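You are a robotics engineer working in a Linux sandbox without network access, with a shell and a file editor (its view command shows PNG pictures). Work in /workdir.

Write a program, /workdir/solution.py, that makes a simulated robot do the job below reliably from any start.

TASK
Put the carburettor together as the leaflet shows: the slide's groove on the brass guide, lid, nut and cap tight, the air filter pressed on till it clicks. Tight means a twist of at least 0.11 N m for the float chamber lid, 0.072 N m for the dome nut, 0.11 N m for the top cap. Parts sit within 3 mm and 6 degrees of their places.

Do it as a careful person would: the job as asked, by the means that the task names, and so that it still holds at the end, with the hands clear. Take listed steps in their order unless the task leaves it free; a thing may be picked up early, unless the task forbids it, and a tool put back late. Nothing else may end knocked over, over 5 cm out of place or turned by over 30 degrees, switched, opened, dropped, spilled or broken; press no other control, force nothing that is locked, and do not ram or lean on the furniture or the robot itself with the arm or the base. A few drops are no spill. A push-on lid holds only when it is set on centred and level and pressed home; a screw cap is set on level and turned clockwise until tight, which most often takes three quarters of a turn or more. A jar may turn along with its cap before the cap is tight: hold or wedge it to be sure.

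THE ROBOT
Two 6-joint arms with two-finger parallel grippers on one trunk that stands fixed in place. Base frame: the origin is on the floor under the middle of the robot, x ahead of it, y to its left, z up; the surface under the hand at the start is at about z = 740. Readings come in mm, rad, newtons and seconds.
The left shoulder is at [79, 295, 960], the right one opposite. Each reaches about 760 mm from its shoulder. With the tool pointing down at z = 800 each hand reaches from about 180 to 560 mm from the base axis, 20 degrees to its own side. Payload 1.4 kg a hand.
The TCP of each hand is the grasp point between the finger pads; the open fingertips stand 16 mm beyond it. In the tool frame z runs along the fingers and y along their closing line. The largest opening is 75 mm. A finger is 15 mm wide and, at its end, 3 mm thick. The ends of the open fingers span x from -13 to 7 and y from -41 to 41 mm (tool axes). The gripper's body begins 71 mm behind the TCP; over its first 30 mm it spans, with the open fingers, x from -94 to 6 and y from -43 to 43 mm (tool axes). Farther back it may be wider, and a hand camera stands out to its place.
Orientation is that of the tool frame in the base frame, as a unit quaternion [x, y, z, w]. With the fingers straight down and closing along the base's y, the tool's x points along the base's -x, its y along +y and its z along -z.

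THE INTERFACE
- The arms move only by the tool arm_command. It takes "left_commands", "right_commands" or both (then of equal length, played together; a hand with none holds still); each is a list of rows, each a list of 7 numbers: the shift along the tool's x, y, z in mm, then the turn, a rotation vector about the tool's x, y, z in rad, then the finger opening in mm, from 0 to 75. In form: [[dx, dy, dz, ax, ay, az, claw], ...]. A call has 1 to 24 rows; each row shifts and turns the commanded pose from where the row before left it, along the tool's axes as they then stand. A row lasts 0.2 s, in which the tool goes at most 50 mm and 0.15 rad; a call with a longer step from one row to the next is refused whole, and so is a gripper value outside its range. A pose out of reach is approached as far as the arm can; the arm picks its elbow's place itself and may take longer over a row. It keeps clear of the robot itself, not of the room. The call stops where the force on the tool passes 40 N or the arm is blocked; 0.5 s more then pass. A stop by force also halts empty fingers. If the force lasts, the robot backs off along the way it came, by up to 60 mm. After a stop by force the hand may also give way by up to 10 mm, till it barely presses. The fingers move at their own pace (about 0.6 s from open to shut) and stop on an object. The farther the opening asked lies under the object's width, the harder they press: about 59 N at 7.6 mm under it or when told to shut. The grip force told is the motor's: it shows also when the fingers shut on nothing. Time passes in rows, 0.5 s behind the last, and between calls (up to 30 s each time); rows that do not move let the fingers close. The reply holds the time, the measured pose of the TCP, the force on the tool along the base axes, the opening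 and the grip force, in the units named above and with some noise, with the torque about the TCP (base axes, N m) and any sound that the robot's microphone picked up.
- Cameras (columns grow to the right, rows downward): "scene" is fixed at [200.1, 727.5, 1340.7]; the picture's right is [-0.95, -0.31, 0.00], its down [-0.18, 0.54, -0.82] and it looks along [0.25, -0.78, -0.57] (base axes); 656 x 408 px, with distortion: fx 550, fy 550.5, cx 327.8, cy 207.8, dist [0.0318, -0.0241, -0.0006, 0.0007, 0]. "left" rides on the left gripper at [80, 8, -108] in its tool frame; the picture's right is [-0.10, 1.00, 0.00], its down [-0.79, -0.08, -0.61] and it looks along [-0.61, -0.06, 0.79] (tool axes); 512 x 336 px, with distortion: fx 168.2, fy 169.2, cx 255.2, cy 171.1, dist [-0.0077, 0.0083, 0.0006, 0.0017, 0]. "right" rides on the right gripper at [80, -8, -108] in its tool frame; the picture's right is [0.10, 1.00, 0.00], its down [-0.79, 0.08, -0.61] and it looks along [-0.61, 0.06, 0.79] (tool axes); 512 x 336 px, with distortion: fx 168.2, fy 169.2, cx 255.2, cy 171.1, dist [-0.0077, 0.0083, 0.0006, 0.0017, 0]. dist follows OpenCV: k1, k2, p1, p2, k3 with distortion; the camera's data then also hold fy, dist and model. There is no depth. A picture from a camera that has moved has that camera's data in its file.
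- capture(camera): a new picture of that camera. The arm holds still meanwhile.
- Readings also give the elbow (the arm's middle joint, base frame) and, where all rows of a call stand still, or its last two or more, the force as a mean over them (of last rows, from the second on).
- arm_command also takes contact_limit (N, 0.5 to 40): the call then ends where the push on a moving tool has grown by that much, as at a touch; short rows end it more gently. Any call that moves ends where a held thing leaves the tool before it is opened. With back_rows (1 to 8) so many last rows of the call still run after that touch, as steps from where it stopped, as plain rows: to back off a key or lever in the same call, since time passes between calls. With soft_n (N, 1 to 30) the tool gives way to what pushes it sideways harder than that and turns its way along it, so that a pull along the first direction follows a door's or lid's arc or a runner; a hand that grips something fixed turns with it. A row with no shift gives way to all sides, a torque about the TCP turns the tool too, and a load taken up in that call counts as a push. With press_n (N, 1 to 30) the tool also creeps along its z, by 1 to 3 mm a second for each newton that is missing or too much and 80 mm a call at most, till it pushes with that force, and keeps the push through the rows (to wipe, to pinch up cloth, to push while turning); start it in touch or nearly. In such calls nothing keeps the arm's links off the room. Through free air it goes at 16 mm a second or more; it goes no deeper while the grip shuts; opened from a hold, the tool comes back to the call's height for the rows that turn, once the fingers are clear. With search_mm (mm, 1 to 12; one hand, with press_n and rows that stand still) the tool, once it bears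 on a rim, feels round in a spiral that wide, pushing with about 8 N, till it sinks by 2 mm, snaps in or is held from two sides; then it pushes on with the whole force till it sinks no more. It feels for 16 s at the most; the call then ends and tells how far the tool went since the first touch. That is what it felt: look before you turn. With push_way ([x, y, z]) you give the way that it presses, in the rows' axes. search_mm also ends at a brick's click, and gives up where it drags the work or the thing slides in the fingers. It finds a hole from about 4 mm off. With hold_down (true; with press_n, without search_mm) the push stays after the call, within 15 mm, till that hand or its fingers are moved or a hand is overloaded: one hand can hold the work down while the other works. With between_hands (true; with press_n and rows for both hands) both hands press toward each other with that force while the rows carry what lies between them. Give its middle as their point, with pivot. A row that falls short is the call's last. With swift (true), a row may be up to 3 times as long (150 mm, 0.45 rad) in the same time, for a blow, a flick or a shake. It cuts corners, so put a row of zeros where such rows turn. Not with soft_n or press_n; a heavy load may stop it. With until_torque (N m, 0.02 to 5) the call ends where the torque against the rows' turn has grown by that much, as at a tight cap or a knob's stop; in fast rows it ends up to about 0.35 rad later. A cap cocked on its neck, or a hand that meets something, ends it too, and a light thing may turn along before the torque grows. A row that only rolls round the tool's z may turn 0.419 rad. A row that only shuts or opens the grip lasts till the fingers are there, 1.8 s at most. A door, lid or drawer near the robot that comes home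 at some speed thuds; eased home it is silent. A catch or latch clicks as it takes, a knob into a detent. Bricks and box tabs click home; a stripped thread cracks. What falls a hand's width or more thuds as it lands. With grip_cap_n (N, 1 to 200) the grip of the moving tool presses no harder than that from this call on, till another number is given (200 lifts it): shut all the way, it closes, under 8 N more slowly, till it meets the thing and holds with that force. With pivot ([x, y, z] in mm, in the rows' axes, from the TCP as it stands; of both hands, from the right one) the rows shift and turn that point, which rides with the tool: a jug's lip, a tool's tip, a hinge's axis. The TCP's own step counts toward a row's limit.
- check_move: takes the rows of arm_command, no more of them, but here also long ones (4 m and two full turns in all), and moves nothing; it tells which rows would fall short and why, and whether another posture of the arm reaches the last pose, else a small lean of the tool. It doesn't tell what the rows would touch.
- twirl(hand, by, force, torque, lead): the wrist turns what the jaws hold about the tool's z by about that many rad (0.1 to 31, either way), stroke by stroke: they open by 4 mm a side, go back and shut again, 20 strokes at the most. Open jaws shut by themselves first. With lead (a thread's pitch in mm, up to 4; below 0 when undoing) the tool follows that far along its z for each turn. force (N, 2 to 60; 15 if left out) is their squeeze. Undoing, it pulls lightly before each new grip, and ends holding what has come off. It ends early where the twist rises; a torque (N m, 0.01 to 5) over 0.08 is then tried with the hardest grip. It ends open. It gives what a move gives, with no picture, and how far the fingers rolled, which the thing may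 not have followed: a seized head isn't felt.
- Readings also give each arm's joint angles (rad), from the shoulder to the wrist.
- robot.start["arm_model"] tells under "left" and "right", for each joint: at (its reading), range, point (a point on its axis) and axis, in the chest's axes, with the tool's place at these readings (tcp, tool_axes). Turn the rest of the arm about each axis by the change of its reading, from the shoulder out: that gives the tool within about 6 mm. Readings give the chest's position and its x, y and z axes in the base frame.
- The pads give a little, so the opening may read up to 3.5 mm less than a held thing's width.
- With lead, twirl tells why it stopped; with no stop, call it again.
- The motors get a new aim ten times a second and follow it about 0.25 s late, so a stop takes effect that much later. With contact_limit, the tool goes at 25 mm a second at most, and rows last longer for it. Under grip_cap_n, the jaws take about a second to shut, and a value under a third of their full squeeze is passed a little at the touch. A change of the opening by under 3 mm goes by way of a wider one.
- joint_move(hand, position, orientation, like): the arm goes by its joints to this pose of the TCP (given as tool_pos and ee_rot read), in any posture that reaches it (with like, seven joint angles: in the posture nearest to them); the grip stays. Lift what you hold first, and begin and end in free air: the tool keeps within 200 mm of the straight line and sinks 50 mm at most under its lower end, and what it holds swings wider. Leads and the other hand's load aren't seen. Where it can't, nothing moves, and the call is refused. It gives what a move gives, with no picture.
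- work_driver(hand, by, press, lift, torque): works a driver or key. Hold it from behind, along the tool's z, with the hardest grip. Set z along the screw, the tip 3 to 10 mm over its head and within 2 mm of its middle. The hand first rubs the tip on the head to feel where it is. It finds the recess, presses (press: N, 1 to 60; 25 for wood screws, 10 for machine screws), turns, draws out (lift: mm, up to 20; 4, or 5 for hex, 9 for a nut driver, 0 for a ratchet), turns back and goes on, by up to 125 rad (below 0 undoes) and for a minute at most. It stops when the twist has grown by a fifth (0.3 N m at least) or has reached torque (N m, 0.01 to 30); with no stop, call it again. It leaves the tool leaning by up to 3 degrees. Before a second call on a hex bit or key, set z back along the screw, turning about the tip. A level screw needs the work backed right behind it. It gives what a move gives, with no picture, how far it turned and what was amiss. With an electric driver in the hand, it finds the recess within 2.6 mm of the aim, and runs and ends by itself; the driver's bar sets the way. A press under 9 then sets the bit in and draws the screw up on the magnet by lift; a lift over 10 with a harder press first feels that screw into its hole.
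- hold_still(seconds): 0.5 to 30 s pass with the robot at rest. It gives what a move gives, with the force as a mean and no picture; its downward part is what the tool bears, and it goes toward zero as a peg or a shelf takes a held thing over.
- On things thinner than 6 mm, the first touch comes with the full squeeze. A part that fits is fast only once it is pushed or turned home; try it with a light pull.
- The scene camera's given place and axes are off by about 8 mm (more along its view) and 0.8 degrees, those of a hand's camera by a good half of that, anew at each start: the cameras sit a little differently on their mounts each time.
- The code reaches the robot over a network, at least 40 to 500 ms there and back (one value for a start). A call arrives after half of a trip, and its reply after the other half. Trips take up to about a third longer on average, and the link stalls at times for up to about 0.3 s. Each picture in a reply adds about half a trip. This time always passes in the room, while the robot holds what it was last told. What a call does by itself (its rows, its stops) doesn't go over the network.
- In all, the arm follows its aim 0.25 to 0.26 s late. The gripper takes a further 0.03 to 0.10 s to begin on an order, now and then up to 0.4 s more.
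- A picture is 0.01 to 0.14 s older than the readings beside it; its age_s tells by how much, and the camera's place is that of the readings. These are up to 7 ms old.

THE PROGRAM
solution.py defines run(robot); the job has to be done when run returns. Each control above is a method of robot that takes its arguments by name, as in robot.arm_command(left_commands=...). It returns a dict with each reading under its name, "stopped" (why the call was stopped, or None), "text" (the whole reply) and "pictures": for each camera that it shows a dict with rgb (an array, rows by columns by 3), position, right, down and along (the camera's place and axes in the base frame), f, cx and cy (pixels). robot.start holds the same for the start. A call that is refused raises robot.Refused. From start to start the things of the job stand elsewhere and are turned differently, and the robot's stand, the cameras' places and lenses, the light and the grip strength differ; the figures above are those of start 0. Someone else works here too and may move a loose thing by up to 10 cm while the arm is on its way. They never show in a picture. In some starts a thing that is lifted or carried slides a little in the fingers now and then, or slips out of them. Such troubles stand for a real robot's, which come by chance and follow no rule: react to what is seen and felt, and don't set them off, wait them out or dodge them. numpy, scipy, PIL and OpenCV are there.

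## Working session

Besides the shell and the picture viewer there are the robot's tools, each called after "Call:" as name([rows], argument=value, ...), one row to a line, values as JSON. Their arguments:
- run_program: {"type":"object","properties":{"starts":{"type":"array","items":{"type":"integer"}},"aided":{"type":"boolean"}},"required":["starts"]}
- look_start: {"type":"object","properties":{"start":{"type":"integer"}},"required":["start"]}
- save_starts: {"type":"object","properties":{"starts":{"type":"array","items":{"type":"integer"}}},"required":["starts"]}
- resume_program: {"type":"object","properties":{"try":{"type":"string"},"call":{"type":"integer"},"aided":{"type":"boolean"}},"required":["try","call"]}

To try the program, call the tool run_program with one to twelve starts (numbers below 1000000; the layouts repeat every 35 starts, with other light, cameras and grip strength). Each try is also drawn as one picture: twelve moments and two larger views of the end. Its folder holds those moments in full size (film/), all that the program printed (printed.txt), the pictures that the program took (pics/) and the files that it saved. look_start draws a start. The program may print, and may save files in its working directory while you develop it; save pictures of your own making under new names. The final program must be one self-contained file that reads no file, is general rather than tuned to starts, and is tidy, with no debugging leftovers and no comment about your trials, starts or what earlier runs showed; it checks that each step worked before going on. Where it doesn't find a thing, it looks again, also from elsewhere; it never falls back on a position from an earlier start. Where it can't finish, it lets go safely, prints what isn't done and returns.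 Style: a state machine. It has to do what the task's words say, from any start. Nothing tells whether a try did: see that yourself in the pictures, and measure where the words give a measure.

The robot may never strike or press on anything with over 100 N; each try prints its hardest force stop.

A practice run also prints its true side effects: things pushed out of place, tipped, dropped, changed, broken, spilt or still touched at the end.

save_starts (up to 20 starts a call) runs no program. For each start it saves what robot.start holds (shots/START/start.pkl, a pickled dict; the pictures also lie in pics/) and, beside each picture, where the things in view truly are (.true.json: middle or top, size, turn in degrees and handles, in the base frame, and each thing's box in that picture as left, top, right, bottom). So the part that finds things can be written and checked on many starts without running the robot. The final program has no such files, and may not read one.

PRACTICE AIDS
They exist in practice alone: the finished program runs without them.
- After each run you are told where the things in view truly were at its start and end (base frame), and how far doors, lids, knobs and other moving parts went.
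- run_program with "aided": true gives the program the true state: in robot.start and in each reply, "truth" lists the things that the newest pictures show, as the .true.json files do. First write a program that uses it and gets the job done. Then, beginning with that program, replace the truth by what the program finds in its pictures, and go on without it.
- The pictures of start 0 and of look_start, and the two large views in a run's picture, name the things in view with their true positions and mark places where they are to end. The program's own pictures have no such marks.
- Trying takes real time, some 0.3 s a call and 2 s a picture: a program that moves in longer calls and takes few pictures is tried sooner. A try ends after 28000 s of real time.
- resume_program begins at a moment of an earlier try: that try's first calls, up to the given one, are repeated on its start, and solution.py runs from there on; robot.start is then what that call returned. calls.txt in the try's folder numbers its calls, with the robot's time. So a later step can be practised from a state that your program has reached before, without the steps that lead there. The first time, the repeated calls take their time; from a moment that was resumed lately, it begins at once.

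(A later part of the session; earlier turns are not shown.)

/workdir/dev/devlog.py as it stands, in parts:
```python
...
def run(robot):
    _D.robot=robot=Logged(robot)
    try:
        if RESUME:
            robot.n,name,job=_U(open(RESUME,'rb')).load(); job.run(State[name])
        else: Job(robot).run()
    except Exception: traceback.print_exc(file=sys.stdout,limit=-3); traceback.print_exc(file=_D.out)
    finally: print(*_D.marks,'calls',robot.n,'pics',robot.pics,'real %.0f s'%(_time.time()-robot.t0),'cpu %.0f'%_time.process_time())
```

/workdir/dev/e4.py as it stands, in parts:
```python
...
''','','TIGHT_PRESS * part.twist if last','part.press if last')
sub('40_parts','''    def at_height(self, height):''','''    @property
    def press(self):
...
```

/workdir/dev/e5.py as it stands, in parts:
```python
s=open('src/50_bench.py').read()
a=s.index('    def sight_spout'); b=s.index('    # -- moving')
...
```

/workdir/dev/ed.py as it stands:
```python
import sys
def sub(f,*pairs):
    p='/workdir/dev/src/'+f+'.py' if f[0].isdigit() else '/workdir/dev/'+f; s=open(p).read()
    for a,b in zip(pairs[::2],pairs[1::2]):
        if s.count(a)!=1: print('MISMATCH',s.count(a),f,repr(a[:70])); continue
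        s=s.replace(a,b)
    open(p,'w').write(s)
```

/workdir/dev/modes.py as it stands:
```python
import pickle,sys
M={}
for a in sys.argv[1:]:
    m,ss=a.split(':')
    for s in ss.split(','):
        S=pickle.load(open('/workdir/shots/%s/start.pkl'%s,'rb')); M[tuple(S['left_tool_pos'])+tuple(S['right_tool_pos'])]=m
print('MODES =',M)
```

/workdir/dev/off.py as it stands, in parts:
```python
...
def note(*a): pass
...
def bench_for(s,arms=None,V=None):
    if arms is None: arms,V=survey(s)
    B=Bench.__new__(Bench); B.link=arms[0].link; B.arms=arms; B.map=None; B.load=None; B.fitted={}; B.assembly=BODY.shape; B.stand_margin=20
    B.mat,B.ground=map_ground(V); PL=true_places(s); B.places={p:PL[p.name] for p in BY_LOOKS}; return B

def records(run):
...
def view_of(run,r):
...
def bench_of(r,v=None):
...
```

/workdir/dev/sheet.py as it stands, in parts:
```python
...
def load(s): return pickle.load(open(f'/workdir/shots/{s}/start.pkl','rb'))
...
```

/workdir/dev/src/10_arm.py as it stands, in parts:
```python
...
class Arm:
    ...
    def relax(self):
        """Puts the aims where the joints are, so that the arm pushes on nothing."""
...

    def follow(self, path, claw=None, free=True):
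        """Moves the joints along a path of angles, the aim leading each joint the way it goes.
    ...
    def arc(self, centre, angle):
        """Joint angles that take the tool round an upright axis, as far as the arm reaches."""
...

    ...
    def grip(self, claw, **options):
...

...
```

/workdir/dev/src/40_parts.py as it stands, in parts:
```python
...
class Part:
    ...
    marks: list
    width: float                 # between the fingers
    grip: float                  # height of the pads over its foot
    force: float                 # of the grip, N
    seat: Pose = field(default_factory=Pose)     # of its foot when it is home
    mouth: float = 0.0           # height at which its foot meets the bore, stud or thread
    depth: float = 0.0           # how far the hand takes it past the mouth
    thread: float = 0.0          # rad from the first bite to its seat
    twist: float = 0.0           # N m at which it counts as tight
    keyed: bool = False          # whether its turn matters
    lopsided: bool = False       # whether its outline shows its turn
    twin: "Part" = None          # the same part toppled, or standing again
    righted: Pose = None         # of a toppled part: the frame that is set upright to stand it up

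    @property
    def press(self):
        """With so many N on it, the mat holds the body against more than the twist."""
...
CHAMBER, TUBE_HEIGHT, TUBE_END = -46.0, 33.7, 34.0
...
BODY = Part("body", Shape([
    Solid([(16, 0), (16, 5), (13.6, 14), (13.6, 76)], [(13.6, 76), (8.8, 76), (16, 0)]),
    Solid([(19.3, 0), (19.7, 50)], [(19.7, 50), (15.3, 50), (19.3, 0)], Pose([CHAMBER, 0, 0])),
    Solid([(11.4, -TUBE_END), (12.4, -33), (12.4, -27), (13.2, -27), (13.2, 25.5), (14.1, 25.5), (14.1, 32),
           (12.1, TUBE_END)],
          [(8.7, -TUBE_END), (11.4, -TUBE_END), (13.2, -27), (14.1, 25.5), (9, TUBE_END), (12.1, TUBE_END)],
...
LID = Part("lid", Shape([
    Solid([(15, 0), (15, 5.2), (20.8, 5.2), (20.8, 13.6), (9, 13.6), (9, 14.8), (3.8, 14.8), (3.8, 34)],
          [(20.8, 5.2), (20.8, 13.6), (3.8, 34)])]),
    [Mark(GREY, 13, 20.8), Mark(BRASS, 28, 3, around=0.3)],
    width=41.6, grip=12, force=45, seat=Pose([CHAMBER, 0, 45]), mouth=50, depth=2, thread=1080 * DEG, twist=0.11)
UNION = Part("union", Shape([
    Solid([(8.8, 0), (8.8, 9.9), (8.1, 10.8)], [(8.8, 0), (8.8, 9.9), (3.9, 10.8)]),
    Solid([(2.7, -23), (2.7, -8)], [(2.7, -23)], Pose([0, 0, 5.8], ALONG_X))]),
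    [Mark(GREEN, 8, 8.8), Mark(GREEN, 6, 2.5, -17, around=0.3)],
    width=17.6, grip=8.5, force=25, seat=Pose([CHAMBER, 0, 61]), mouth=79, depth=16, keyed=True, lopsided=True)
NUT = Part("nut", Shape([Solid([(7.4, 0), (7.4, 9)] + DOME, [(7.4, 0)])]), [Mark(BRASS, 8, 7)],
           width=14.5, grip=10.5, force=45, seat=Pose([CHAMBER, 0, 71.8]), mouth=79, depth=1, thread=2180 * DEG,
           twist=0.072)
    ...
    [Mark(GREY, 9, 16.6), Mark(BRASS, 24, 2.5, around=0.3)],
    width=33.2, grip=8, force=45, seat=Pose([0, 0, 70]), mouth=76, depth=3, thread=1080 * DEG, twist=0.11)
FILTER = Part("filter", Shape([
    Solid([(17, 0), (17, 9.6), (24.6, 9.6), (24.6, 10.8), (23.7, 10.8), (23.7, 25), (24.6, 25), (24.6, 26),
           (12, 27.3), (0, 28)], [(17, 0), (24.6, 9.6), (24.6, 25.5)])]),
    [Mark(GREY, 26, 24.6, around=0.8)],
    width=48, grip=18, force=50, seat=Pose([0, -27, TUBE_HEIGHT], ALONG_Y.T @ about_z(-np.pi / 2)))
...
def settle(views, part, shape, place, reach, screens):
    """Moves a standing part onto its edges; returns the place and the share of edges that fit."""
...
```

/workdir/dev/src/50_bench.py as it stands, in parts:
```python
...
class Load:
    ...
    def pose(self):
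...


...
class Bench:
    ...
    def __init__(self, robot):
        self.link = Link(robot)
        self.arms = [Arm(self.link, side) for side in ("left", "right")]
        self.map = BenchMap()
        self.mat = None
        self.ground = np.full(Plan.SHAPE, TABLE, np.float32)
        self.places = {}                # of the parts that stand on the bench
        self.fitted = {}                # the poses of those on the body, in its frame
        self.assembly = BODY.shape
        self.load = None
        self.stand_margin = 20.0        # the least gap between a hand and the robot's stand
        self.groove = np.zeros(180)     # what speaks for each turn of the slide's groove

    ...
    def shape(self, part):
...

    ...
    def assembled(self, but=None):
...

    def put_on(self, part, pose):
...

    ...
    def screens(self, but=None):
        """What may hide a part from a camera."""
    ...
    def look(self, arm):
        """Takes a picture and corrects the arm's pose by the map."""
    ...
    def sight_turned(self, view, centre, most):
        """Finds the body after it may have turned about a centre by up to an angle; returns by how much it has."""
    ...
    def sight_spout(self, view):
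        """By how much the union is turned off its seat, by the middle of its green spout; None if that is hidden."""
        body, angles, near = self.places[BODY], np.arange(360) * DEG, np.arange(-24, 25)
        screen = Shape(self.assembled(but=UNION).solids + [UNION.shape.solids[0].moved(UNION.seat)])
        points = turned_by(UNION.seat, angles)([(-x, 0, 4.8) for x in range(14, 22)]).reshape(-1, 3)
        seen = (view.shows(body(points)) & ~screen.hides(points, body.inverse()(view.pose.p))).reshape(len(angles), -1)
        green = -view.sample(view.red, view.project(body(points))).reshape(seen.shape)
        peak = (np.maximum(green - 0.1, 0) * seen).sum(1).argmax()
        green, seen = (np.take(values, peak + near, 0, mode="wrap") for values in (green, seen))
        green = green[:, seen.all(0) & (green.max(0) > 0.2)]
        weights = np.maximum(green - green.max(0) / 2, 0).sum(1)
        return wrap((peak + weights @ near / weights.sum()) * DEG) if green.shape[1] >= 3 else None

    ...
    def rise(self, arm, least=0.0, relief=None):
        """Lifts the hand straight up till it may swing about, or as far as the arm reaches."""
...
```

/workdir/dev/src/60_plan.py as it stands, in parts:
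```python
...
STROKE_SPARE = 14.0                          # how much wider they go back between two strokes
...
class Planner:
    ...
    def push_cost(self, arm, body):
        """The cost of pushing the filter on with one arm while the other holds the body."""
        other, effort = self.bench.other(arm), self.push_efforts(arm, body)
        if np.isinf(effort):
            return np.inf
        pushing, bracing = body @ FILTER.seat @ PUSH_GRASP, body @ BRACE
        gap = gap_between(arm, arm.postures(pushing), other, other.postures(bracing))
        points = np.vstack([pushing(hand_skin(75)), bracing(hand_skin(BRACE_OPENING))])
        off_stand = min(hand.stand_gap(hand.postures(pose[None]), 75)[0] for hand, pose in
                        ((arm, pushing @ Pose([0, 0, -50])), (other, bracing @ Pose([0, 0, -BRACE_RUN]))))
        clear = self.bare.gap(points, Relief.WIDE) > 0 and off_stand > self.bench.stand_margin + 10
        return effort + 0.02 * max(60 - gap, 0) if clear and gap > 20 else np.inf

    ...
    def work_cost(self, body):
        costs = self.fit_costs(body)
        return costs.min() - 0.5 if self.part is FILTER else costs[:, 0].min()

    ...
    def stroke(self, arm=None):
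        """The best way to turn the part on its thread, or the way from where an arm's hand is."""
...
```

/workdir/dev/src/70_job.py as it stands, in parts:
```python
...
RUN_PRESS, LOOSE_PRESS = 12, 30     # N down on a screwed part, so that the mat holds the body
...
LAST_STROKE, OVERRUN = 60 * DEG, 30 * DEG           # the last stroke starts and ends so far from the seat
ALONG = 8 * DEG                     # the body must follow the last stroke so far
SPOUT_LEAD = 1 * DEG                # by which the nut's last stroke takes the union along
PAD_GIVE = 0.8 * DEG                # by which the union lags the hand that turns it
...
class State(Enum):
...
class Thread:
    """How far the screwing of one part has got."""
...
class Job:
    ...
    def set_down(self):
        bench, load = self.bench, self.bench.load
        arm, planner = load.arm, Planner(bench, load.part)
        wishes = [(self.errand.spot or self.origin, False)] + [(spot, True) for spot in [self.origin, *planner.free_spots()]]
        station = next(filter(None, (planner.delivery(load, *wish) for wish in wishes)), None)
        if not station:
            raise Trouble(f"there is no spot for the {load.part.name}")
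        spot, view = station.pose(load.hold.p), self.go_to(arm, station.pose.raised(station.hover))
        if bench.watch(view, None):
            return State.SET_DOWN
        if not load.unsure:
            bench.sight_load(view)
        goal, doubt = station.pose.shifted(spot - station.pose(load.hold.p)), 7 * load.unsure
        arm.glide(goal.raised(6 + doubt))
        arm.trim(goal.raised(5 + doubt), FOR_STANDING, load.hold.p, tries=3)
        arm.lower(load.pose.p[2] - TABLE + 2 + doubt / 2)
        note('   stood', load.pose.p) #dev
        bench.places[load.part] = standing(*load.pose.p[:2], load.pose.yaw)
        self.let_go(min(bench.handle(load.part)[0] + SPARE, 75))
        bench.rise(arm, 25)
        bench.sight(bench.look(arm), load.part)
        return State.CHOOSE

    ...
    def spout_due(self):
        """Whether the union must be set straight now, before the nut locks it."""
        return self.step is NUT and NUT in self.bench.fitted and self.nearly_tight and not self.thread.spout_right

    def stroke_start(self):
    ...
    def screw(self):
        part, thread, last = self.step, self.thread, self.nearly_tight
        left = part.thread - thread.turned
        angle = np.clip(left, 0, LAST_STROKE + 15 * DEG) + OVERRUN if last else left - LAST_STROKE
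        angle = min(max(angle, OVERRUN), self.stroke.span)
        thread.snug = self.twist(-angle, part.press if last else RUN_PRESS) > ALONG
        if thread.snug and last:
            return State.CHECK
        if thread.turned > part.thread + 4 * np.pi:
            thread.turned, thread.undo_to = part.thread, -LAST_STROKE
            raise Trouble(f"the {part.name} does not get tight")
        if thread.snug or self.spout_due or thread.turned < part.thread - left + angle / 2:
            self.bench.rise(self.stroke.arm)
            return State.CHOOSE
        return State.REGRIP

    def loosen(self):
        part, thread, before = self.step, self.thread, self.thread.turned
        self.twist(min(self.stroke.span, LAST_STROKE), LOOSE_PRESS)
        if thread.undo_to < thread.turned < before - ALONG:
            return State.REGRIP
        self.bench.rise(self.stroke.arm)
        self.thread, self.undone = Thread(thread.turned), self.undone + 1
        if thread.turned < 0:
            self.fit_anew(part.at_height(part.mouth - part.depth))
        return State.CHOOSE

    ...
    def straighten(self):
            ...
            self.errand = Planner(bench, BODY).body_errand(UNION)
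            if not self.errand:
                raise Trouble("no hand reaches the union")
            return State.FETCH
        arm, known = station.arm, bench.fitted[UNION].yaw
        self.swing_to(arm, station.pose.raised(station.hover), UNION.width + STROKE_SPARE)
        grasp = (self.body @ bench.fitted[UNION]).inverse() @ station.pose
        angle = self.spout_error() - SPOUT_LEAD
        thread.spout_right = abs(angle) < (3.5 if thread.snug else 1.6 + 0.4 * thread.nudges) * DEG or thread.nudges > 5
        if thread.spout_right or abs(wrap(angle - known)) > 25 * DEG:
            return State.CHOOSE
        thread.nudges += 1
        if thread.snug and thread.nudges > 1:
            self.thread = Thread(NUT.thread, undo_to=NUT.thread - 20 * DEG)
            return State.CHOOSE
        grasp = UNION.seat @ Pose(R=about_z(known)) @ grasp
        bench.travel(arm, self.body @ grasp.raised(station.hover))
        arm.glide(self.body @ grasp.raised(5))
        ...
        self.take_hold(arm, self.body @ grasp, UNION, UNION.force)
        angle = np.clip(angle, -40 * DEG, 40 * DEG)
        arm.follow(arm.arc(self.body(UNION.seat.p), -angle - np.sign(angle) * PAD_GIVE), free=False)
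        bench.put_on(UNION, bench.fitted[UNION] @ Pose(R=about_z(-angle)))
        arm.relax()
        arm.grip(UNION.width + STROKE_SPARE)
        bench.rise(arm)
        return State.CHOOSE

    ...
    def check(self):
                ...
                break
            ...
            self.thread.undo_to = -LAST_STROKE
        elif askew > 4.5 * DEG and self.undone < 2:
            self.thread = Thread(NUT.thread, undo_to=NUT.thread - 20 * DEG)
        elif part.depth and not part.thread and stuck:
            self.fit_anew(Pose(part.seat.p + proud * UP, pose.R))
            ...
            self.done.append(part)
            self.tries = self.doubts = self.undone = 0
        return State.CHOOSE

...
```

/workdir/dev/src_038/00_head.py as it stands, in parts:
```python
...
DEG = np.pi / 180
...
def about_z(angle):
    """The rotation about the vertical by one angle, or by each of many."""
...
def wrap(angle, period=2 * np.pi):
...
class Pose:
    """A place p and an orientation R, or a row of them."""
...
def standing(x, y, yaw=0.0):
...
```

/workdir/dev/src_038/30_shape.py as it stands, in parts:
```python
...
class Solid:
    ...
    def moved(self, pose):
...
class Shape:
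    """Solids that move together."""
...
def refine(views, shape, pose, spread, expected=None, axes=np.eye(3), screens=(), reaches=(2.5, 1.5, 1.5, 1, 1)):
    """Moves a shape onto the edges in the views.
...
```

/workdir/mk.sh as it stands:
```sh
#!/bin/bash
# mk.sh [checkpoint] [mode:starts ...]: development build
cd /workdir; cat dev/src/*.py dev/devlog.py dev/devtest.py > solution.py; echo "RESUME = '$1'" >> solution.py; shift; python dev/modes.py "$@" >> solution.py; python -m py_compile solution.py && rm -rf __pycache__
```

```bash
cd /workdir/dev; sed -n 1,95p src/20_view.py
```

```text
# ---------------------------------------------------------------- pictures

def given_pose(picture):
    axes = np.array([picture["right"], picture["down"], picture["along"]]).T
    return Pose(picture["position"], Rotation.from_matrix(axes).as_matrix())


def grey_of_gripper(picture):
    """The camera's colour cast, read off the grey gripper that is always in its picture."""
    colour = picture["rgb"][285:330, 225:285].reshape(-1, 3).mean(0) + 2
    return (colour / colour.mean()).astype(np.float32)


class View:
    """A picture without lens distortion and colour cast, with the place of its camera."""

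    def __init__(self, picture, arm):
        self.arm, self.q, self.opening = arm, arm.q, arm.opening
        self.pose = arm.pose @ arm.mount
        self.K = np.array([[picture["f"], 0, picture["cx"]], [0, picture["fy"], picture["cy"]], [0, 0, 1]])
        self.size = picture["rgb"].shape[1::-1]
        maps = cv2.initUndistortRectifyMap(self.K, np.array(picture["dist"], float), None, self.K,
                                           self.size, cv2.CV_32FC1)
        rgb = cv2.remap(picture["rgb"].astype(np.float32), *maps, cv2.INTER_CUBIC)
        inside = cv2.remap(np.ones(maps[0].shape, np.uint8), *maps, cv2.INTER_NEAREST)
        self.valid = cv2.erode(inside, np.ones((5, 5), np.uint8), borderValue=0)
        self.rgb = (np.maximum(rgb, 0) + 2) / arm.cast
        self.light = np.log(self.rgb @ np.float32([0.4, 0.45, 0.15]))
        smooth = np.log(blur(self.rgb, 0.8))
        self.red, self.yellow = smooth[..., 0] - smooth[..., 1], smooth[..., 1] - smooth[..., 2]
        bench = (self.red > 0.13) & (self.red < 0.42) & (self.yellow > 0.08) & (self.yellow < 0.42)
        bench = cv2.morphologyEx(bench.astype(np.uint8), cv2.MORPH_OPEN, np.ones((3, 3), np.uint8))
        self.bench = cv2.morphologyEx(bench, cv2.MORPH_CLOSE, np.ones((3, 3), np.uint8)) & self.valid
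        tones = blur(self.rgb @ np.float32([[0.35, 2, 0], [0.45, -2, 1.6], [0.2, 0, -1.6]]), 0.6)
        level = blur(tones[..., 0], 3)[..., None] + 15
        self.slopes = [cv2.Scharr(tones, -1, *way) / 32 / level for way in ((1, 0), (0, 1))]
        self.past_hand = None

    @property
    def tool(self):
        return self.pose @ self.arm.mount.inverse()

    def shows(self, points):
        """Which points lie inside the picture and not behind the hand."""
        pixels = self.project(points)
        inside = ((pixels > 3) & (pixels < np.array(self.size) - 4)).all(1)
        ahead = (points - self.pose.p) @ self.pose.R[:, 2] > 20
        return inside & ahead & ~Hand(self.tool, self.opening).hides(points, self.pose.p)

    def free_of(self, things):
        """A mask of the pixels in which neither the hand nor one of the things shows."""
        if self.past_hand is None:
            rows, columns = np.mgrid[2:self.size[1]:4, 2:self.size[0]:4]
            far = self.pose(300 * self.rays(np.c_[columns.ravel(), rows.ravel()]))
            hidden = Hand(self.tool, self.opening).hides(far, self.pose.p, 2.5).reshape(rows.shape)
            self.past_hand = cv2.resize(np.uint8(~hidden), self.size) & self.valid
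        free = self.past_hand.copy()
        for shape, place in things:
            for solid in shape.solids:
                points = place(solid.skin[::3])
                if ((points - self.pose.p) @ self.pose.R[:, 2]).min() > 15:
                    hull = cv2.convexHull(self.project(points).round().astype(np.int32))
                    cv2.fillConvexPoly(free, hull, 0)
                    cv2.polylines(free, [hull], True, 0, 2)
        return free.astype(np.float32)

    def likeness(self, colour, pixels):
        red, yellow, red_spread, yellow_spread = colour
        return np.exp(-((self.sample(self.red, pixels) - red) / red_spread) ** 2
                      - ((self.sample(self.yellow, pixels) - yellow) / yellow_spread) ** 2)

    def project(self, points, camera=None):
        camera = camera or self.pose
        local = (points - camera.p) @ camera.R
        return (local / np.maximum(local[..., 2:], 1.0)) @ self.K[:2].T

    def rays(self, pixels):
        """Unit rays through the pixels, in the camera's own axes."""
        return unit(np.c_[pixels, np.ones(len(pixels))] @ np.linalg.inv(self.K).T)

    def sample(self, image, pixels):
        pixels = np.asarray(pixels, np.float32)
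        flat = pixels.reshape(-1, pixels.shape[-2], 2) if pixels.ndim > 2 else pixels[None]
        values = cv2.remap(image, flat, None, cv2.INTER_LINEAR)
        return values.reshape(pixels.shape[:-1] + image.shape[2:])

    def from_above(self, image, corner, shape, height=TABLE, cell=1.0):
        """The image laid on a level plane; rows run along x and columns along y from corner."""
        plane = np.array([[0, cell, corner[0]], [cell, 0, corner[1]], [0, 0, height]])
        plane[:, 2] -= self.pose.p
        to_camera = self.pose.R.T @ plane
        flat = cv2.warpPerspective(image, self.K @ to_camera, shape[::-1],
                                   flags=cv2.INTER_LINEAR | cv2.WARP_INVERSE_MAP)
        a, b, c = to_camera[2]
        depth = (a * np.arange(shape[1]) + b * np.arange(shape[0])[:, None] + c).astype(np.float32)
```

```bash
cd /workdir/dev; cat > t68.py <<'E'
from off import *
D=pickle.load(open('spout.pkl','rb')); out=[]
import functools
recs=functools.lru_cache(None)(lambda run:{r['n']:r for r in records(run)})
for run,n,e,az,*_ in D:
    if np.isnan(e): continue
    r=recs(run)[n]; v=view_of(run,r); B=bench_of(r,v); T=r['truth']; t=(T['union']['yaw']-T['body']['yaw'])*DEG
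    P,s=settle([v],BODY,B.assembly,B.places[BODY],4,B.screens(BODY)); res=[e]
    ring=UNION.shape.solids[0].moved(UNION.seat); nut=[s.moved(B.fitted[NUT]) for s in NUT.shape.solids]; lid=[s.moved(LID.seat) for s in LID.shape.solids]
    for sol,scr in (([ring]+nut+lid,[]),([ring],nut),(nut,[]),([ring]+nut,[])):
        Q,sh=refine([v],Shape(sol),P,(3,3,0,0,0,0),screens=[(Shape(scr),P)] if scr else [],reaches=(1.5,1,1)); B.places[BODY]=Q
        a=B.sight_spout(v); res.append(np.nan if a is None else wrap(a-t)/DEG)
    B.places[BODY]=P
    U,sh=refine([v],UNION.shape,P@UNION.seat@Pose(R=about_z(t+e*DEG)),(1,1,0,0,0,30),screens=[(B.assembled(but=UNION),P)],reaches=(1.5,1,1)); res.append(wrap(U.yaw-P.yaw-t)/DEG)
    out.append((run,v.arm.side,az,res))
pickle.dump(out,open('spout2.pkl','wb'))
X=np.array([o[3] for o in out]); R=np.array([o[0] for o in out])
M=np.array([np.nanmean(X[R==r],0) for r in sorted(set(R))])
print('view mean',np.nanmean(X,0),'sd',np.nanstd(X,0)); print('run sd',np.nanstd(M,0),'max',np.nanmax(abs(M),0))
for r,m in zip(sorted(set(R)),M):
    if abs(m[0])>1.7: print(r,[o[1][0]+'%d'%o[2] for o in out if o[0]==r][:7],m)
E
time python t68.py 2>&1 | grep -v Warn
```

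```text
view mean [ 0.48  0.42  0.22  0.15  0.24 -0.01] sd [1.33 1.3  1.49 2.42 1.45 1.6 ]
run sd [0.98 0.84 0.91 1.41 0.84 0.99] max [2.78 1.82 2.55 3.22 1.95 2.79]
037_start11 ['r-96', 'r-96'] [ 2.37  1.16 -2.24 -0.06 -1.05 -1.94]
039_start49 ['l172', 'l-147', 'l177', 'l-143', 'l165', 'l165', 'l-155'] [1.76 1.62 0.87 2.34 1.39 1.07]
039_start51 ['r-138', 'r141', 'r-100', 'r-87', 'r-87', 'r-46', 'r-126'] [2.08 1.73 1.41 0.73 0.73 0.27]
039_start52 ['r2', 'r43', 'r-39', 'r9', 'r49', 'r-32', 'r8'] [ 1.84  1.72  2.55 -0.23  1.95 -0.45]
039_start54 ['r-131', 'r-90', 'r-130', 'r-90', 'r-108', 'r-108', 'r-67'] [ 2.78  1.82  0.83  0.07 -0.54  0.94]
real	0m56.563s
user	0m56.995s
sys	0m0.637s
```

```bash
cd /workdir/runs; grep -n "spout\|TROUBLE\|STRAIGHTEN" 039_start46/log.txt | cut -c1-130 | head -40; grep -n "spout\|TROUBLE\|STRAIGHTEN" 039_start36/log.txt | cut -c1-130 | grep -B6 TROUBLE | head -30
```

```text
327: 619  1212 STRAIGHTEN nut
329: 622  1219    spout None TRUE(uni 418,-86 z61 y-169 t0) TRUE(bod 386,-95 z0 y-172 t0)
331: 624  1224    spout None TRUE(uni 418,-86 z61 y-169 t0) TRUE(bod 386,-95 z0 y-172 t0)
333: 627  1232    spout None TRUE(uni 418,-86 z61 y-169 t0) TRUE(bod 386,-95 z0 y-172 t0)
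335: 630  1241    spout 5.3 TRUE(uni 418,-86 z61 y-169 t0) TRUE(bod 386,-95 z0 y-172 t0)
337: 634  1254    spout 1.0 TRUE(uni 418,-86 z61 y-169 t0) TRUE(bod 386,-95 z0 y-172 t0)
338: 634  1254 TROUBLE STRAIGHTEN the union's spout is not clearly in sight
341: 638  1259 STRAIGHTEN nut
343: 641  1266    spout 3.6 TRUE(uni 418,-86 z61 y-169 t0) TRUE(bod 386,-95 z0 y-172 t0)
345: 643  1270    spout 2.7 TRUE(uni 418,-86 z61 y-169 t0) TRUE(bod 386,-95 z0 y-172 t0)
347: 645  1276    spout 2.7 TRUE(uni 418,-86 z61 y-169 t0) TRUE(bod 386,-95 z0 y-172 t0)
351: 658  1298 STRAIGHTEN nut
353: 660  1300    spout -0.1 TRUE(uni 418,-85 z61 y-172 t0) TRUE(bod 386,-94 z0 y-171 t0)
355: 662  1304    spout -0.7 TRUE(uni 418,-85 z61 y-172 t0) TRUE(bod 386,-94 z0 y-171 t0)
357: 664  1310    spout -0.3 TRUE(uni 418,-85 z61 y-172 t0) TRUE(bod 386,-94 z0 y-171 t0)
382: 704  1377    spout -0.3 TRUE(uni 402,-99 z61 y62 t0) TRUE(bod 414,-67 z0 y64 t0)
384: 706  1382    spout 1.0 TRUE(uni 402,-99 z61 y62 t0) TRUE(bod 414,-67 z0 y64 t0)
386: 709  1390    spout -0.1 TRUE(uni 402,-99 z61 y62 t0) TRUE(bod 414,-67 z0 y64 t0)
502: 829  1930    spout 31.2 TRUE(uni 270,41 z61 y-146 t0) TRUE(bod 239,31 z0 y-177 t0)
504: 831  1937    spout 31.3 TRUE(uni 270,41 z61 y-146 t0) TRUE(bod 239,31 z0 y-177 t0)
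506: 831  1937 STRAIGHTEN nut
508: 833  1942    spout 31.6 TRUE(uni 270,41 z61 y-146 t0) TRUE(bod 239,31 z0 y-177 t0)
510: 835  1946    spout 30.6 TRUE(uni 270,41 z61 y-146 t0) TRUE(bod 239,31 z0 y-177 t0)
512: 837  1953    spout 30.7 TRUE(uni 270,41 z61 y-146 t0) TRUE(bod 239,31 z0 y-177 t0)
516: 848  1976 TROUBLE CHOOSE the nut makes no headway
--
640:1053  2463 STRAIGHTEN nut
642:1058  2483    spout -2.2 TRUE(uni 300,-10 z61 y-17 t0) TRUE(bod 330,-26 z0 y-41 t0)
644:1060  2488    spout -7.6 TRUE(uni 300,-10 z61 y-17 t0) TRUE(bod 330,-26 z0 y-41 t0)
648:1063  2496    spout -1.1 TRUE(uni 300,-10 z61 y-17 t0) TRUE(bod 330,-26 z0 y-41 t0)
651:1066  2508    spout 25.2 TRUE(uni 300,-10 z61 y-17 t0) TRUE(bod 330,-26 z0 y-41 t0)
653:1069  2521    spout 24.1 TRUE(uni 300,-10 z61 y-17 t0) TRUE(bod 330,-26 z0 y-41 t0)
654:1069  2521 TROUBLE STRAIGHTEN the union's spout is not clearly in sight
```

```bash
cd /workdir/dev; sed -n 636,655p ../runs/039_start36/log.txt | cut -c1-150; cat t59.py; python t59.py 039_start36 union 1058 1060 1063 1066 1069
```

```text
1042  2438    spout 25.8 TRUE(uni 298,-16 z61 y8 t0) TRUE(bod 331,-17 z0 y-16 t0)
1046  2449    sight body [ 0.1  0.1 -0.2] 0.58 vs(17.2 -0.3 0.0 y-0)
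1049  2456    grip miss [-0.9  0.1 -1.1] opening 15.8
1053  2463 CHOOSE nut
1053  2463 STRAIGHTEN nut
1058  2483    sight body [2.9 4.3 2.8] 0.37 vs(20.6 12.1 0.0 y28)
1058  2483    spout -2.2 TRUE(uni 300,-10 z61 y-17 t0) TRUE(bod 330,-26 z0 y-41 t0)
1060  2488    sight body [0.3 3.9 4.9] 0.35 vs(20.2 14.2 0.0 y33)
1060  2488    spout -7.6 TRUE(uni 300,-10 z61 y-17 t0) TRUE(bod 330,-26 z0 y-41 t0)
1063  2496    sight body [-1.  -5.  -6.3] 0.29 vs(20.2 11.4 0.0 y26)
1063  2496    search body [329.1 -11.7] 0.16 0.06
1063  2496    search body None 0.00 0.00
1063  2496    spout -1.1 TRUE(uni 300,-10 z61 y-17 t0) TRUE(bod 330,-26 z0 y-41 t0)
1066  2508    sight body [ 1.7 11.7 14.5] 0.31 vs(20.1 18.0 0.0 y41)
1066  2508    search body [359.5 -42.1] 0.54 0.34
1066  2508    spout 25.2 TRUE(uni 300,-10 z61 y-17 t0) TRUE(bod 330,-26 z0 y-41 t0)
1069  2521    sight body [ 0.6 -0.2  0.4] 0.52 vs(16.8 0.4 0.0 y0)
1069  2521    spout 24.1 TRUE(uni 300,-10 z61 y-17 t0) TRUE(bod 330,-26 z0 y-41 t0)
1069  2521 TROUBLE STRAIGHTEN the union's spout is not clearly in sight
1069  2521 RECOVER nut
from off import *
run=sys.argv[1]; part=PART[sys.argv[2]]; R=records(run); ims=[]
for n in map(int,sys.argv[3:]):
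    i=min(range(len(R)),key=lambda i:abs(R[i]['n']-n)); r=R[i]; v=view_of(run,r); B=bench_of(r,v); P=B.places[part]
    im,pr=upright(v,P.p+UP*8,50,5); draw(im,pr(P(seen_edges(v,B.shape(part),P)[0]))); ims.append(im); print(r['n'],v.tool.p,P.p,r['truth'].get(part.name,{}).get('centre'),v.opening)
ims+=[ims[0]*0]*(-len(ims)%3)
cv2.imwrite('/workdir/view/a.png',np.vstack([np.hstack(ims[i:i+3]) for i in range(0,len(ims),3)])[...,::-1])Traceback (most recent call last):
  File "/workdir/dev/t59.py", line 4, in <module>
    i=min(range(len(R)),key=lambda i:abs(R[i]['n']-n)); r=R[i]; v=view_of(run,r); B=bench_of(r,v); P=B.places[part]
                                                                                                     ~~~~~~~~^^^^^^
KeyError: Part(name='union', shape=<off.Shape object at 0x7f23f1c3c180>, marks=[<off.Mark object at 0x7f23f2ff39b0>, <off.Mark object at 0x7f23f1b9a050>], width=17.6, grip=8.5, force=25, seat=<off.Pose object at 0x7f23f225a300>, mouth=79, depth=16, thread=0.0, twist=0.0, keyed=True, lopsided=True, twin=None, righted=None)
```

```bash
cd /workdir/dev; rm -rf src_039; cp -r src src_039; cat > e1.py <<'E'
from ed import sub
sub('40_parts',
'''    twist: float = 0.0           # N m at which it counts as tight''','''    twist: float = 0.0           # N m to which it is tightened at least''',
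'''    width=41.6, grip=12, force=45, seat=Pose([CHAMBER, 0, 45]), mouth=50, depth=2, thread=1080 * DEG, twist=0.11)''',
'''    width=41.6, grip=12, force=45, seat=Pose([CHAMBER, 0, 45]), mouth=50, depth=2, thread=1080 * DEG,
    twist=0.138)                 # more than its 0.11, so that the nut on it cannot take it along''',
'''mouth=76, depth=3, thread=1080 * DEG, twist=0.11)''','''mouth=76, depth=3, thread=1080 * DEG, twist=0.12)''')
sub('60_plan',
'''        return effort + 0.02 * max(60 - gap, 0) if clear and gap > 20 else np.inf''',
'''        return effort + 0.02 * max(35 - gap, 0) if clear and gap > -5 else np.inf''',
'''        return costs.min() - 0.5 if self.part is FILTER else costs[:, 0].min()''',
'''        return (costs if self.part is FILTER else costs[:, 0]).min() - self.bench.leeway''')
sub('50_bench',
'''        self.groove = np.zeros(180) ''','''        self.leeway = 0.0               # by how much more awkward than usual the work may be
        self.groove = np.zeros(180) ''',
'''        screen = Shape(self.assembled(but=UNION).solids + [UNION.shape.solids[0].moved(UNION.seat)])
''','''        ring = UNION.shape.solids[0].moved(UNION.seat)
        stack = [solid.moved(self.fitted[part]) for part in (LID, NUT) for solid in part.shape.solids]
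        body = refine([view], Shape(stack + [ring]), body, (3, 3, 0, 0, 0, 0), reaches=(1.5, 1, 1))[0]
        screen = Shape(BODY.shape.solids + stack + [ring])
''')
sub('70_job',
'''ALONG = 8 * DEG ''','''SPOUT_PAUSE = 120 * DEG             # so far from its seat the nut still leaves the union free
ALONG = 8 * DEG ''',
'''        return self.step is NUT and NUT in self.bench.fitted and self.nearly_tight and not self.thread.spout_right
''','''        near = self.thread.snug or self.thread.turned > NUT.thread - SPOUT_PAUSE - 15 * DEG
        return self.step is NUT and NUT in self.bench.fitted and near and not self.thread.spout_right

    def free_union(self):
        """Has the nut turned back by a stroke."""
        self.thread = Thread(NUT.thread, undo_to=NUT.thread - 20 * DEG)
''',
'''        angle = np.clip(left, 0, LAST_STROKE + 15 * DEG) + OVERRUN if last else left - LAST_STROKE
''','''        pause = SPOUT_PAUSE if part is NUT and not thread.spout_right else LAST_STROKE
        angle = np.clip(left, 0, LAST_STROKE + 15 * DEG) + OVERRUN if last else left - pause
''',
'''        self.twist(min(self.stroke.span, LAST_STROKE), LOOSE_PRESS)''','''        self.twist(min(self.stroke.span, LAST_STROKE + OVERRUN), LOOSE_PRESS)''',
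'''        if thread.snug and thread.nudges > 1:
            self.thread = Thread(NUT.thread, undo_to=NUT.thread - 20 * DEG)
            return State.CHOOSE
''','''        if thread.nudges > (1 if thread.snug else 4):
            self.free_union()
            return State.CHOOSE
''',
''' else 1.6 + 0.4 * thread.nudges) * DEG or thread.nudges > 5
''',''' else 1.6 + 0.5 * thread.nudges) * DEG
''',
'''        angle = np.clip(angle, -40 * DEG, 40 * DEG)
        arm.follow(arm.arc(self.body(UNION.seat.p), -angle - np.sign(angle) * PAD_GIVE), free=False)
        bench.put_on(UNION, bench.fitted[UNION] @ Pose(R=about_z(-angle)))
        arm.relax()
        arm.grip(UNION.width + STROKE_SPARE)
        bench.rise(arm)
''','''        centre, angle = self.body(UNION.seat.p), -np.clip(angle, -40 * DEG, 40 * DEG)
        arm.follow(arm.arc(centre, angle + np.sign(angle) * PAD_GIVE), free=False)
        arm.relax()
        arm.grip(UNION.width + STROKE_SPARE)
        bench.rise(arm)
        along = bench.sight_turned(bench.look(arm), centre, angle)
        note('   nudged %.1f along %.1f' % (angle / DEG, along / DEG)) #dev
        bench.put_on(UNION, bench.fitted[UNION] @ Pose(R=about_z(angle - along)))
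        if along / angle > 0.5 and abs(along) > 3 * DEG:
            self.free_union()
''',
'''        elif askew > 4.5 * DEG and self.undone < 2:
            self.thread = Thread(NUT.thread, undo_to=NUT.thread - 20 * DEG)
''','''        elif askew > 4.5 * DEG and self.undone < 2:
            self.free_union()
''',
'''            self.tries = self.doubts = self.undone = 0
''','''            self.tries = self.doubts = self.undone = bench.leeway = 0
''',
'''        bench.places[load.part] = standing(*load.pose.p[:2], load.pose.yaw)
''','''        bench.places[load.part] = standing(*load.pose.p[:2], load.pose.yaw)
        bench.leeway += 0.4 * (load.part is BODY)
''')
E
python e1.py; sed -i 's/B.stand_margin=20/B.stand_margin=20; B.leeway=0/' off.py; sed -i 's/    return _U(open(f,.rb.)).load()\[2\]/    J=_U(open(f,"rb")).load()[2]; J.bench.__dict__.setdefault("leeway",0); return J/' off.py; sed -i "s/robot.n,name,job=_U(open(RESUME,'rb')).load();/robot.n,name,job=_U(open(RESUME,'rb')).load(); job.bench.__dict__.setdefault('leeway',0);/" devlog.py; cat t19.py; time python t19.py "range(35)" | tail -40
```

```text
# dry-run of the planner over the layouts
from off import *
import off
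B=bench_for(0); G={s:pickle.load(open('ground%d.pkl'%s,'rb')) for s in SURV}
def layout(s):
    T=truth(s); B.fitted={}; B.assembly=BODY.shape
    if s in G:
        B.mat,B.ground=G[s]; PL=true_places(s); B.places={p:PL[p.name] for p in BY_LOOKS}
        for p in (SLIDE,): B.places[p]=Pose(B.places[p].p,about_z(T[p.name]['yaw']*DEG))
        return
    B.places={p:tpose(p.name,T[p.name]) for p in BY_LOOKS}; c=np.array([P.p for P in B.places.values()]); m=(c.max(0)+c.min(0))/2
    X,Y=np.mgrid[:Plan.SHAPE[0],:Plan.SHAPE[1]]*2+Plan.CORNER[:,None,None]; B.mat=(abs(X-m[0])<170)&(abs(Y-m[1])<210)
    B.ground=np.float32(TABLE+np.clip(1.9*(X-(T['leaflet']['centre'][0]-96 if 'leaflet' in T and T['leaflet']['name'][0]=='c' else m[0]+230)),0,270))
def tag(st): return '%s%d'%(st.arm.side[0].upper(),round(np.arcsin(st.pose.R[2,0])/-DEG))
rng=np.random.default_rng(0)
for s in eval(sys.argv[1]):
    layout(s); out=''; t=time.time(); n=0
    try:
        for part in STEPS:
            for k in range(6):
                e=Planner(B,part).next_errand(); n+=1
                P=B.places.pop(e.part); P=P if e.part.keyed else Pose(P.p,about_z(heading(e.grasp.pose.R[:,1])-np.pi/2)); L=Load(e.part,e.grasp.arm,e.grasp.pose.inverse()@P)
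                if e.part is FILTER and e.spot is None: out+=' fil:'+tag(e.grasp); break
                st=Planner(B,e.part).delivery(L,e.spot); assert st,'no delivery '+e.part.name
                if e.spot is None:
                    out+=' %s:%s'%(part.name[:3],tag(st))
                    if part.thread:
                        pl=Planner(B,part); c,sp=pl.spans(L.arm,B.places[BODY],pl.grasps[0]); out+='/%d'%round(sp[c.argmin()]/DEG)
                        B.places[BODY]=B.places[BODY].turned_about(B.places[BODY](part.seat.p),-UP*rng.uniform(10,45)*DEG)
                    break
                B.places[e.part]=Q=st.pose@L.hold; out+=' (%s %s'%(e.part.name[:3],tag(st))+(' %d,%d/%d)'%(*Q.p[:2],Q.yaw/DEG) if e.part is BODY else ')')
            else: raise Trouble('loop')
            B.put_on(part,part.seat)
    except (Trouble,AssertionError) as e: out+=' FAIL '+str(e)
    print(s,n,out,'%.0fs'%(time.time()-t),flush=True)
0 11  flo:L0 lid:L0/90 uni:L0 nut:L0/120 sli:L0 (spr R0) spr:L0 (cap R20) cap:L0/120 (bod L0 370,120/150) fil:L50 3s
1 11  (flo L0) flo:R0 (bod R0 320,-10/-180) lid:R0/90 uni:R20 nut:R0/120 sli:R0 spr:R0 cap:R0/120 (bod R0 380,-30/30) fil:R50 4s
2 9  flo:R20 (lid R0) lid:L0/45 uni:R20 nut:L0/120 sli:L0 spr:L0 cap:L0/120 fil:L50 2s
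3 10  flo:R20 (bod R20 290,60/165) lid:L0/90 uni:L0 nut:L0/120 sli:R0 spr:L0 cap:L0/120 (bod L0 380,20/150) fil:L50 3s
4 10  flo:L20 (bod R0 290,-30/-165) lid:R0/90 uni:L0 nut:R0/120 sli:L0 spr:L0 cap:R0/120 (bod R0 390,-20/30) fil:R50 3s
5 10  flo:R20 lid:R0/90 uni:R0 nut:R0/120 (sli R35) sli:R0 spr:R0 cap:R0/120 (bod R0 390,0/150) fil:L50 3s
6 10  flo:R20 (bod R20 290,30/165) lid:L0/90 uni:L0 nut:R0/120 sli:R0 spr:R0 cap:R0/120 (bod L0 360,40/150) fil:L50 3s
7 12  flo:L20 (bod L0 380,170/150) lid:L0/90 (uni R0) uni:L0 (nut L35) nut:L0/120 sli:L0 spr:L20 cap:L0/120 (bod L0 390,20/149) fil:L50 3s
8 12  flo:L20 (lid R20) lid:L0/90 (uni L20) uni:R20 (nut L35) nut:L0/120 sli:L0 spr:L0 cap:L0/120 (bod L0 390,70/150) fil:L50 3s
9 13  flo:R0 (bod R0 390,-120/165) lid:R0/90 (uni R35) uni:R0 nut:R0/120 (sli R35) sli:R0 spr:R20 (cap R20) cap:R0/120 (bod R0 390,0/150) fil:L50 3s
10 9  (bod R35 360,150/90) flo:L0 lid:L0/90 uni:L0 nut:L0/120 sli:L0 spr:L0 cap:L0/120 fil:R50 2s
11 12  flo:R20 lid:L0/90 (bod R0 370,-60/119) (uni L35) uni:R0 (nut L20) nut:R0/120 sli:R0 spr:R20 cap:R0/120 (bod R0 390,0/149) fil:L50 4s
12 10  flo:L0 (bod L0 310,-10/-165) lid:R0/90 uni:L0 nut:L0/120 sli:L0 spr:R0 cap:R0/120 (bod L0 380,20/150) fil:L50 3s
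13 8  flo:R0 lid:L0/75 uni:R0 nut:R0/120 sli:R0 spr:R0 cap:L0/120 fil:R50 1s
14 14  (flo R0) flo:L0 lid:L0/60 (uni R35) uni:L0 (nut R20) nut:L0/120 (sli R20) sli:L0 spr:L0 (cap L20) cap:L0/120 (fil R20) fil:L50 4s
15 10  (bod L20 320,-30/180) flo:L0 lid:R0/90 uni:L20 nut:R0/120 sli:L0 spr:R0 cap:R0/120 (bod R0 390,-40/29) fil:R50 3s
16 15  (flo L35) flo:R0 (bod R0 370,-80/165) (lid L0) lid:R0/90 uni:R20 nut:R0/120 (sli L50) sli:R0 (spr R35) spr:R0 (cap L35) cap:R0/120 (bod R0 390,0/150) fil:L50 5s
17 12  (flo L0) flo:R0 (lid L20) lid:R0/45 uni:R20 nut:R0/120 sli:R0 (spr R35) spr:R0 cap:R0/120 (bod R0 400,-40/29) fil:R50 3s
18 11  flo:L0 (bod R0 290,-20/-165) lid:R0/90 (uni R-20) uni:R0 nut:R0/120 sli:R0 spr:R0 cap:R0/120 (bod R0 390,-30/30) fil:R50 3s
19 11  (flo L-20) flo:R0 lid:R0/105 uni:R0 (nut L-20) nut:R0/120 sli:R20 spr:R0 cap:R0/120 (bod R0 390,10/150) fil:L50 3s
20 13  (flo L50) flo:R0 (bod R0 320,40/165) lid:L0/90 uni:R0 (nut R20) nut:L0/120 sli:R0 spr:L0 (cap R50) cap:L0/120 (bod L0 380,30/150) fil:L50 4s
21 12  (flo L-20) flo:R0 (bod R0 290,-10/-165) lid:R0/90 uni:R0 (nut L-20) nut:L0/120 sli:L0 spr:R0 cap:R0/120 (bod R0 390,-20/30) fil:R50 4s
22 11  (flo L0) flo:R0 (lid L0) lid:R0/45 uni:R0 (nut L35) nut:R0/120 sli:R20 spr:R0 cap:R0/45 fil:R50 3s
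23 16  flo:L20 (bod R0 400,-160/165) (lid R50) lid:R0/90 (uni L20) uni:R0 (bod R0 400,-40/120) (nut L35) nut:R0/120 sli:L20 spr:R20 (cap L35) cap:R0/120 (bod R0 390,0/150) (fil R0) fil:L50 5s
24 10  flo:R0 (bod R0 350,-90/-135) lid:R0/90 uni:R0 nut:R0/120 sli:R0 spr:R0 cap:R0/120 (bod R0 390,-10/29) fil:R50 3s
25 12  flo:L20 lid:L0/90 (uni L50) uni:L0 (nut L35) nut:R0/120 sli:L0 (spr L35) spr:R0 cap:R0/60 (bod R0 400,-10/29) fil:R50 4s
26 11  (bod L20 310,-10/-165) flo:L0 lid:L0/90 (uni L0) uni:R0 nut:L0/120 sli:R0 spr:R0 cap:L0/120 (bod L0 380,50/150) fil:L50 3s
27 11  flo:L0 lid:L0/90 (bod R0 300,50/150) (uni R-20) uni:R0 nut:R0/120 sli:L0 spr:R0 cap:R0/120 (bod L0 380,40/150) fil:L50 4s
28 11  (bod L0 290,-20/-165) flo:R0 lid:L0/90 uni:L0 (bod L0 290,20/74) (nut R50) nut:R0/120 sli:L0 spr:R0 cap:R0/120 fil:R50 3s
29 11  flo:L0 (bod L0 290,80/165) lid:L0/90 uni:L0 nut:L0/120 sli:L0 spr:L0 (cap R20) cap:L0/120 (bod L0 390,30/150) fil:L50 4s
30 11  flo:R20 (bod R0 290,30/165) (lid L-20) lid:L0/90 uni:L0 nut:R0/120 sli:R0 spr:R0 cap:R0/120 (bod L0 380,40/150) fil:L50 4s
31 13  (flo L35) flo:R0 (lid L20) lid:R0/90 uni:L20 nut:R0/120 sli:L20 (spr L35) spr:R0 (cap L0) cap:R0/120 (bod R0 390,0/29) fil:R50 5s
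32 11  flo:R0 (lid L20) lid:R0/45 uni:L20 nut:R0/75 (bod L20 350,-19/-59) sli:R0 spr:L0 cap:L0/120 (bod R0 390,0/150) fil:L50 4s
33 9  flo:R0 lid:R0/60 uni:L0 nut:R0/120 sli:L20 spr:R20 (bod R20 340,30/44) cap:R0/120 fil:R50 2s
34 10  flo:R0 (bod R0 370,-80/165) lid:R0/90 uni:R0 nut:R0/120 sli:R0 spr:R0 cap:R0/120 (bod R0 390,-50/29) fil:R50 3s
real	1m56.413s
user	1m55.980s
sys	0m0.140s
```

```bash
cd /workdir; ./mk.sh ''; tail -3 solution.py
```

```text
Job.run = _r
RESUME = ''
MODES = {}
```

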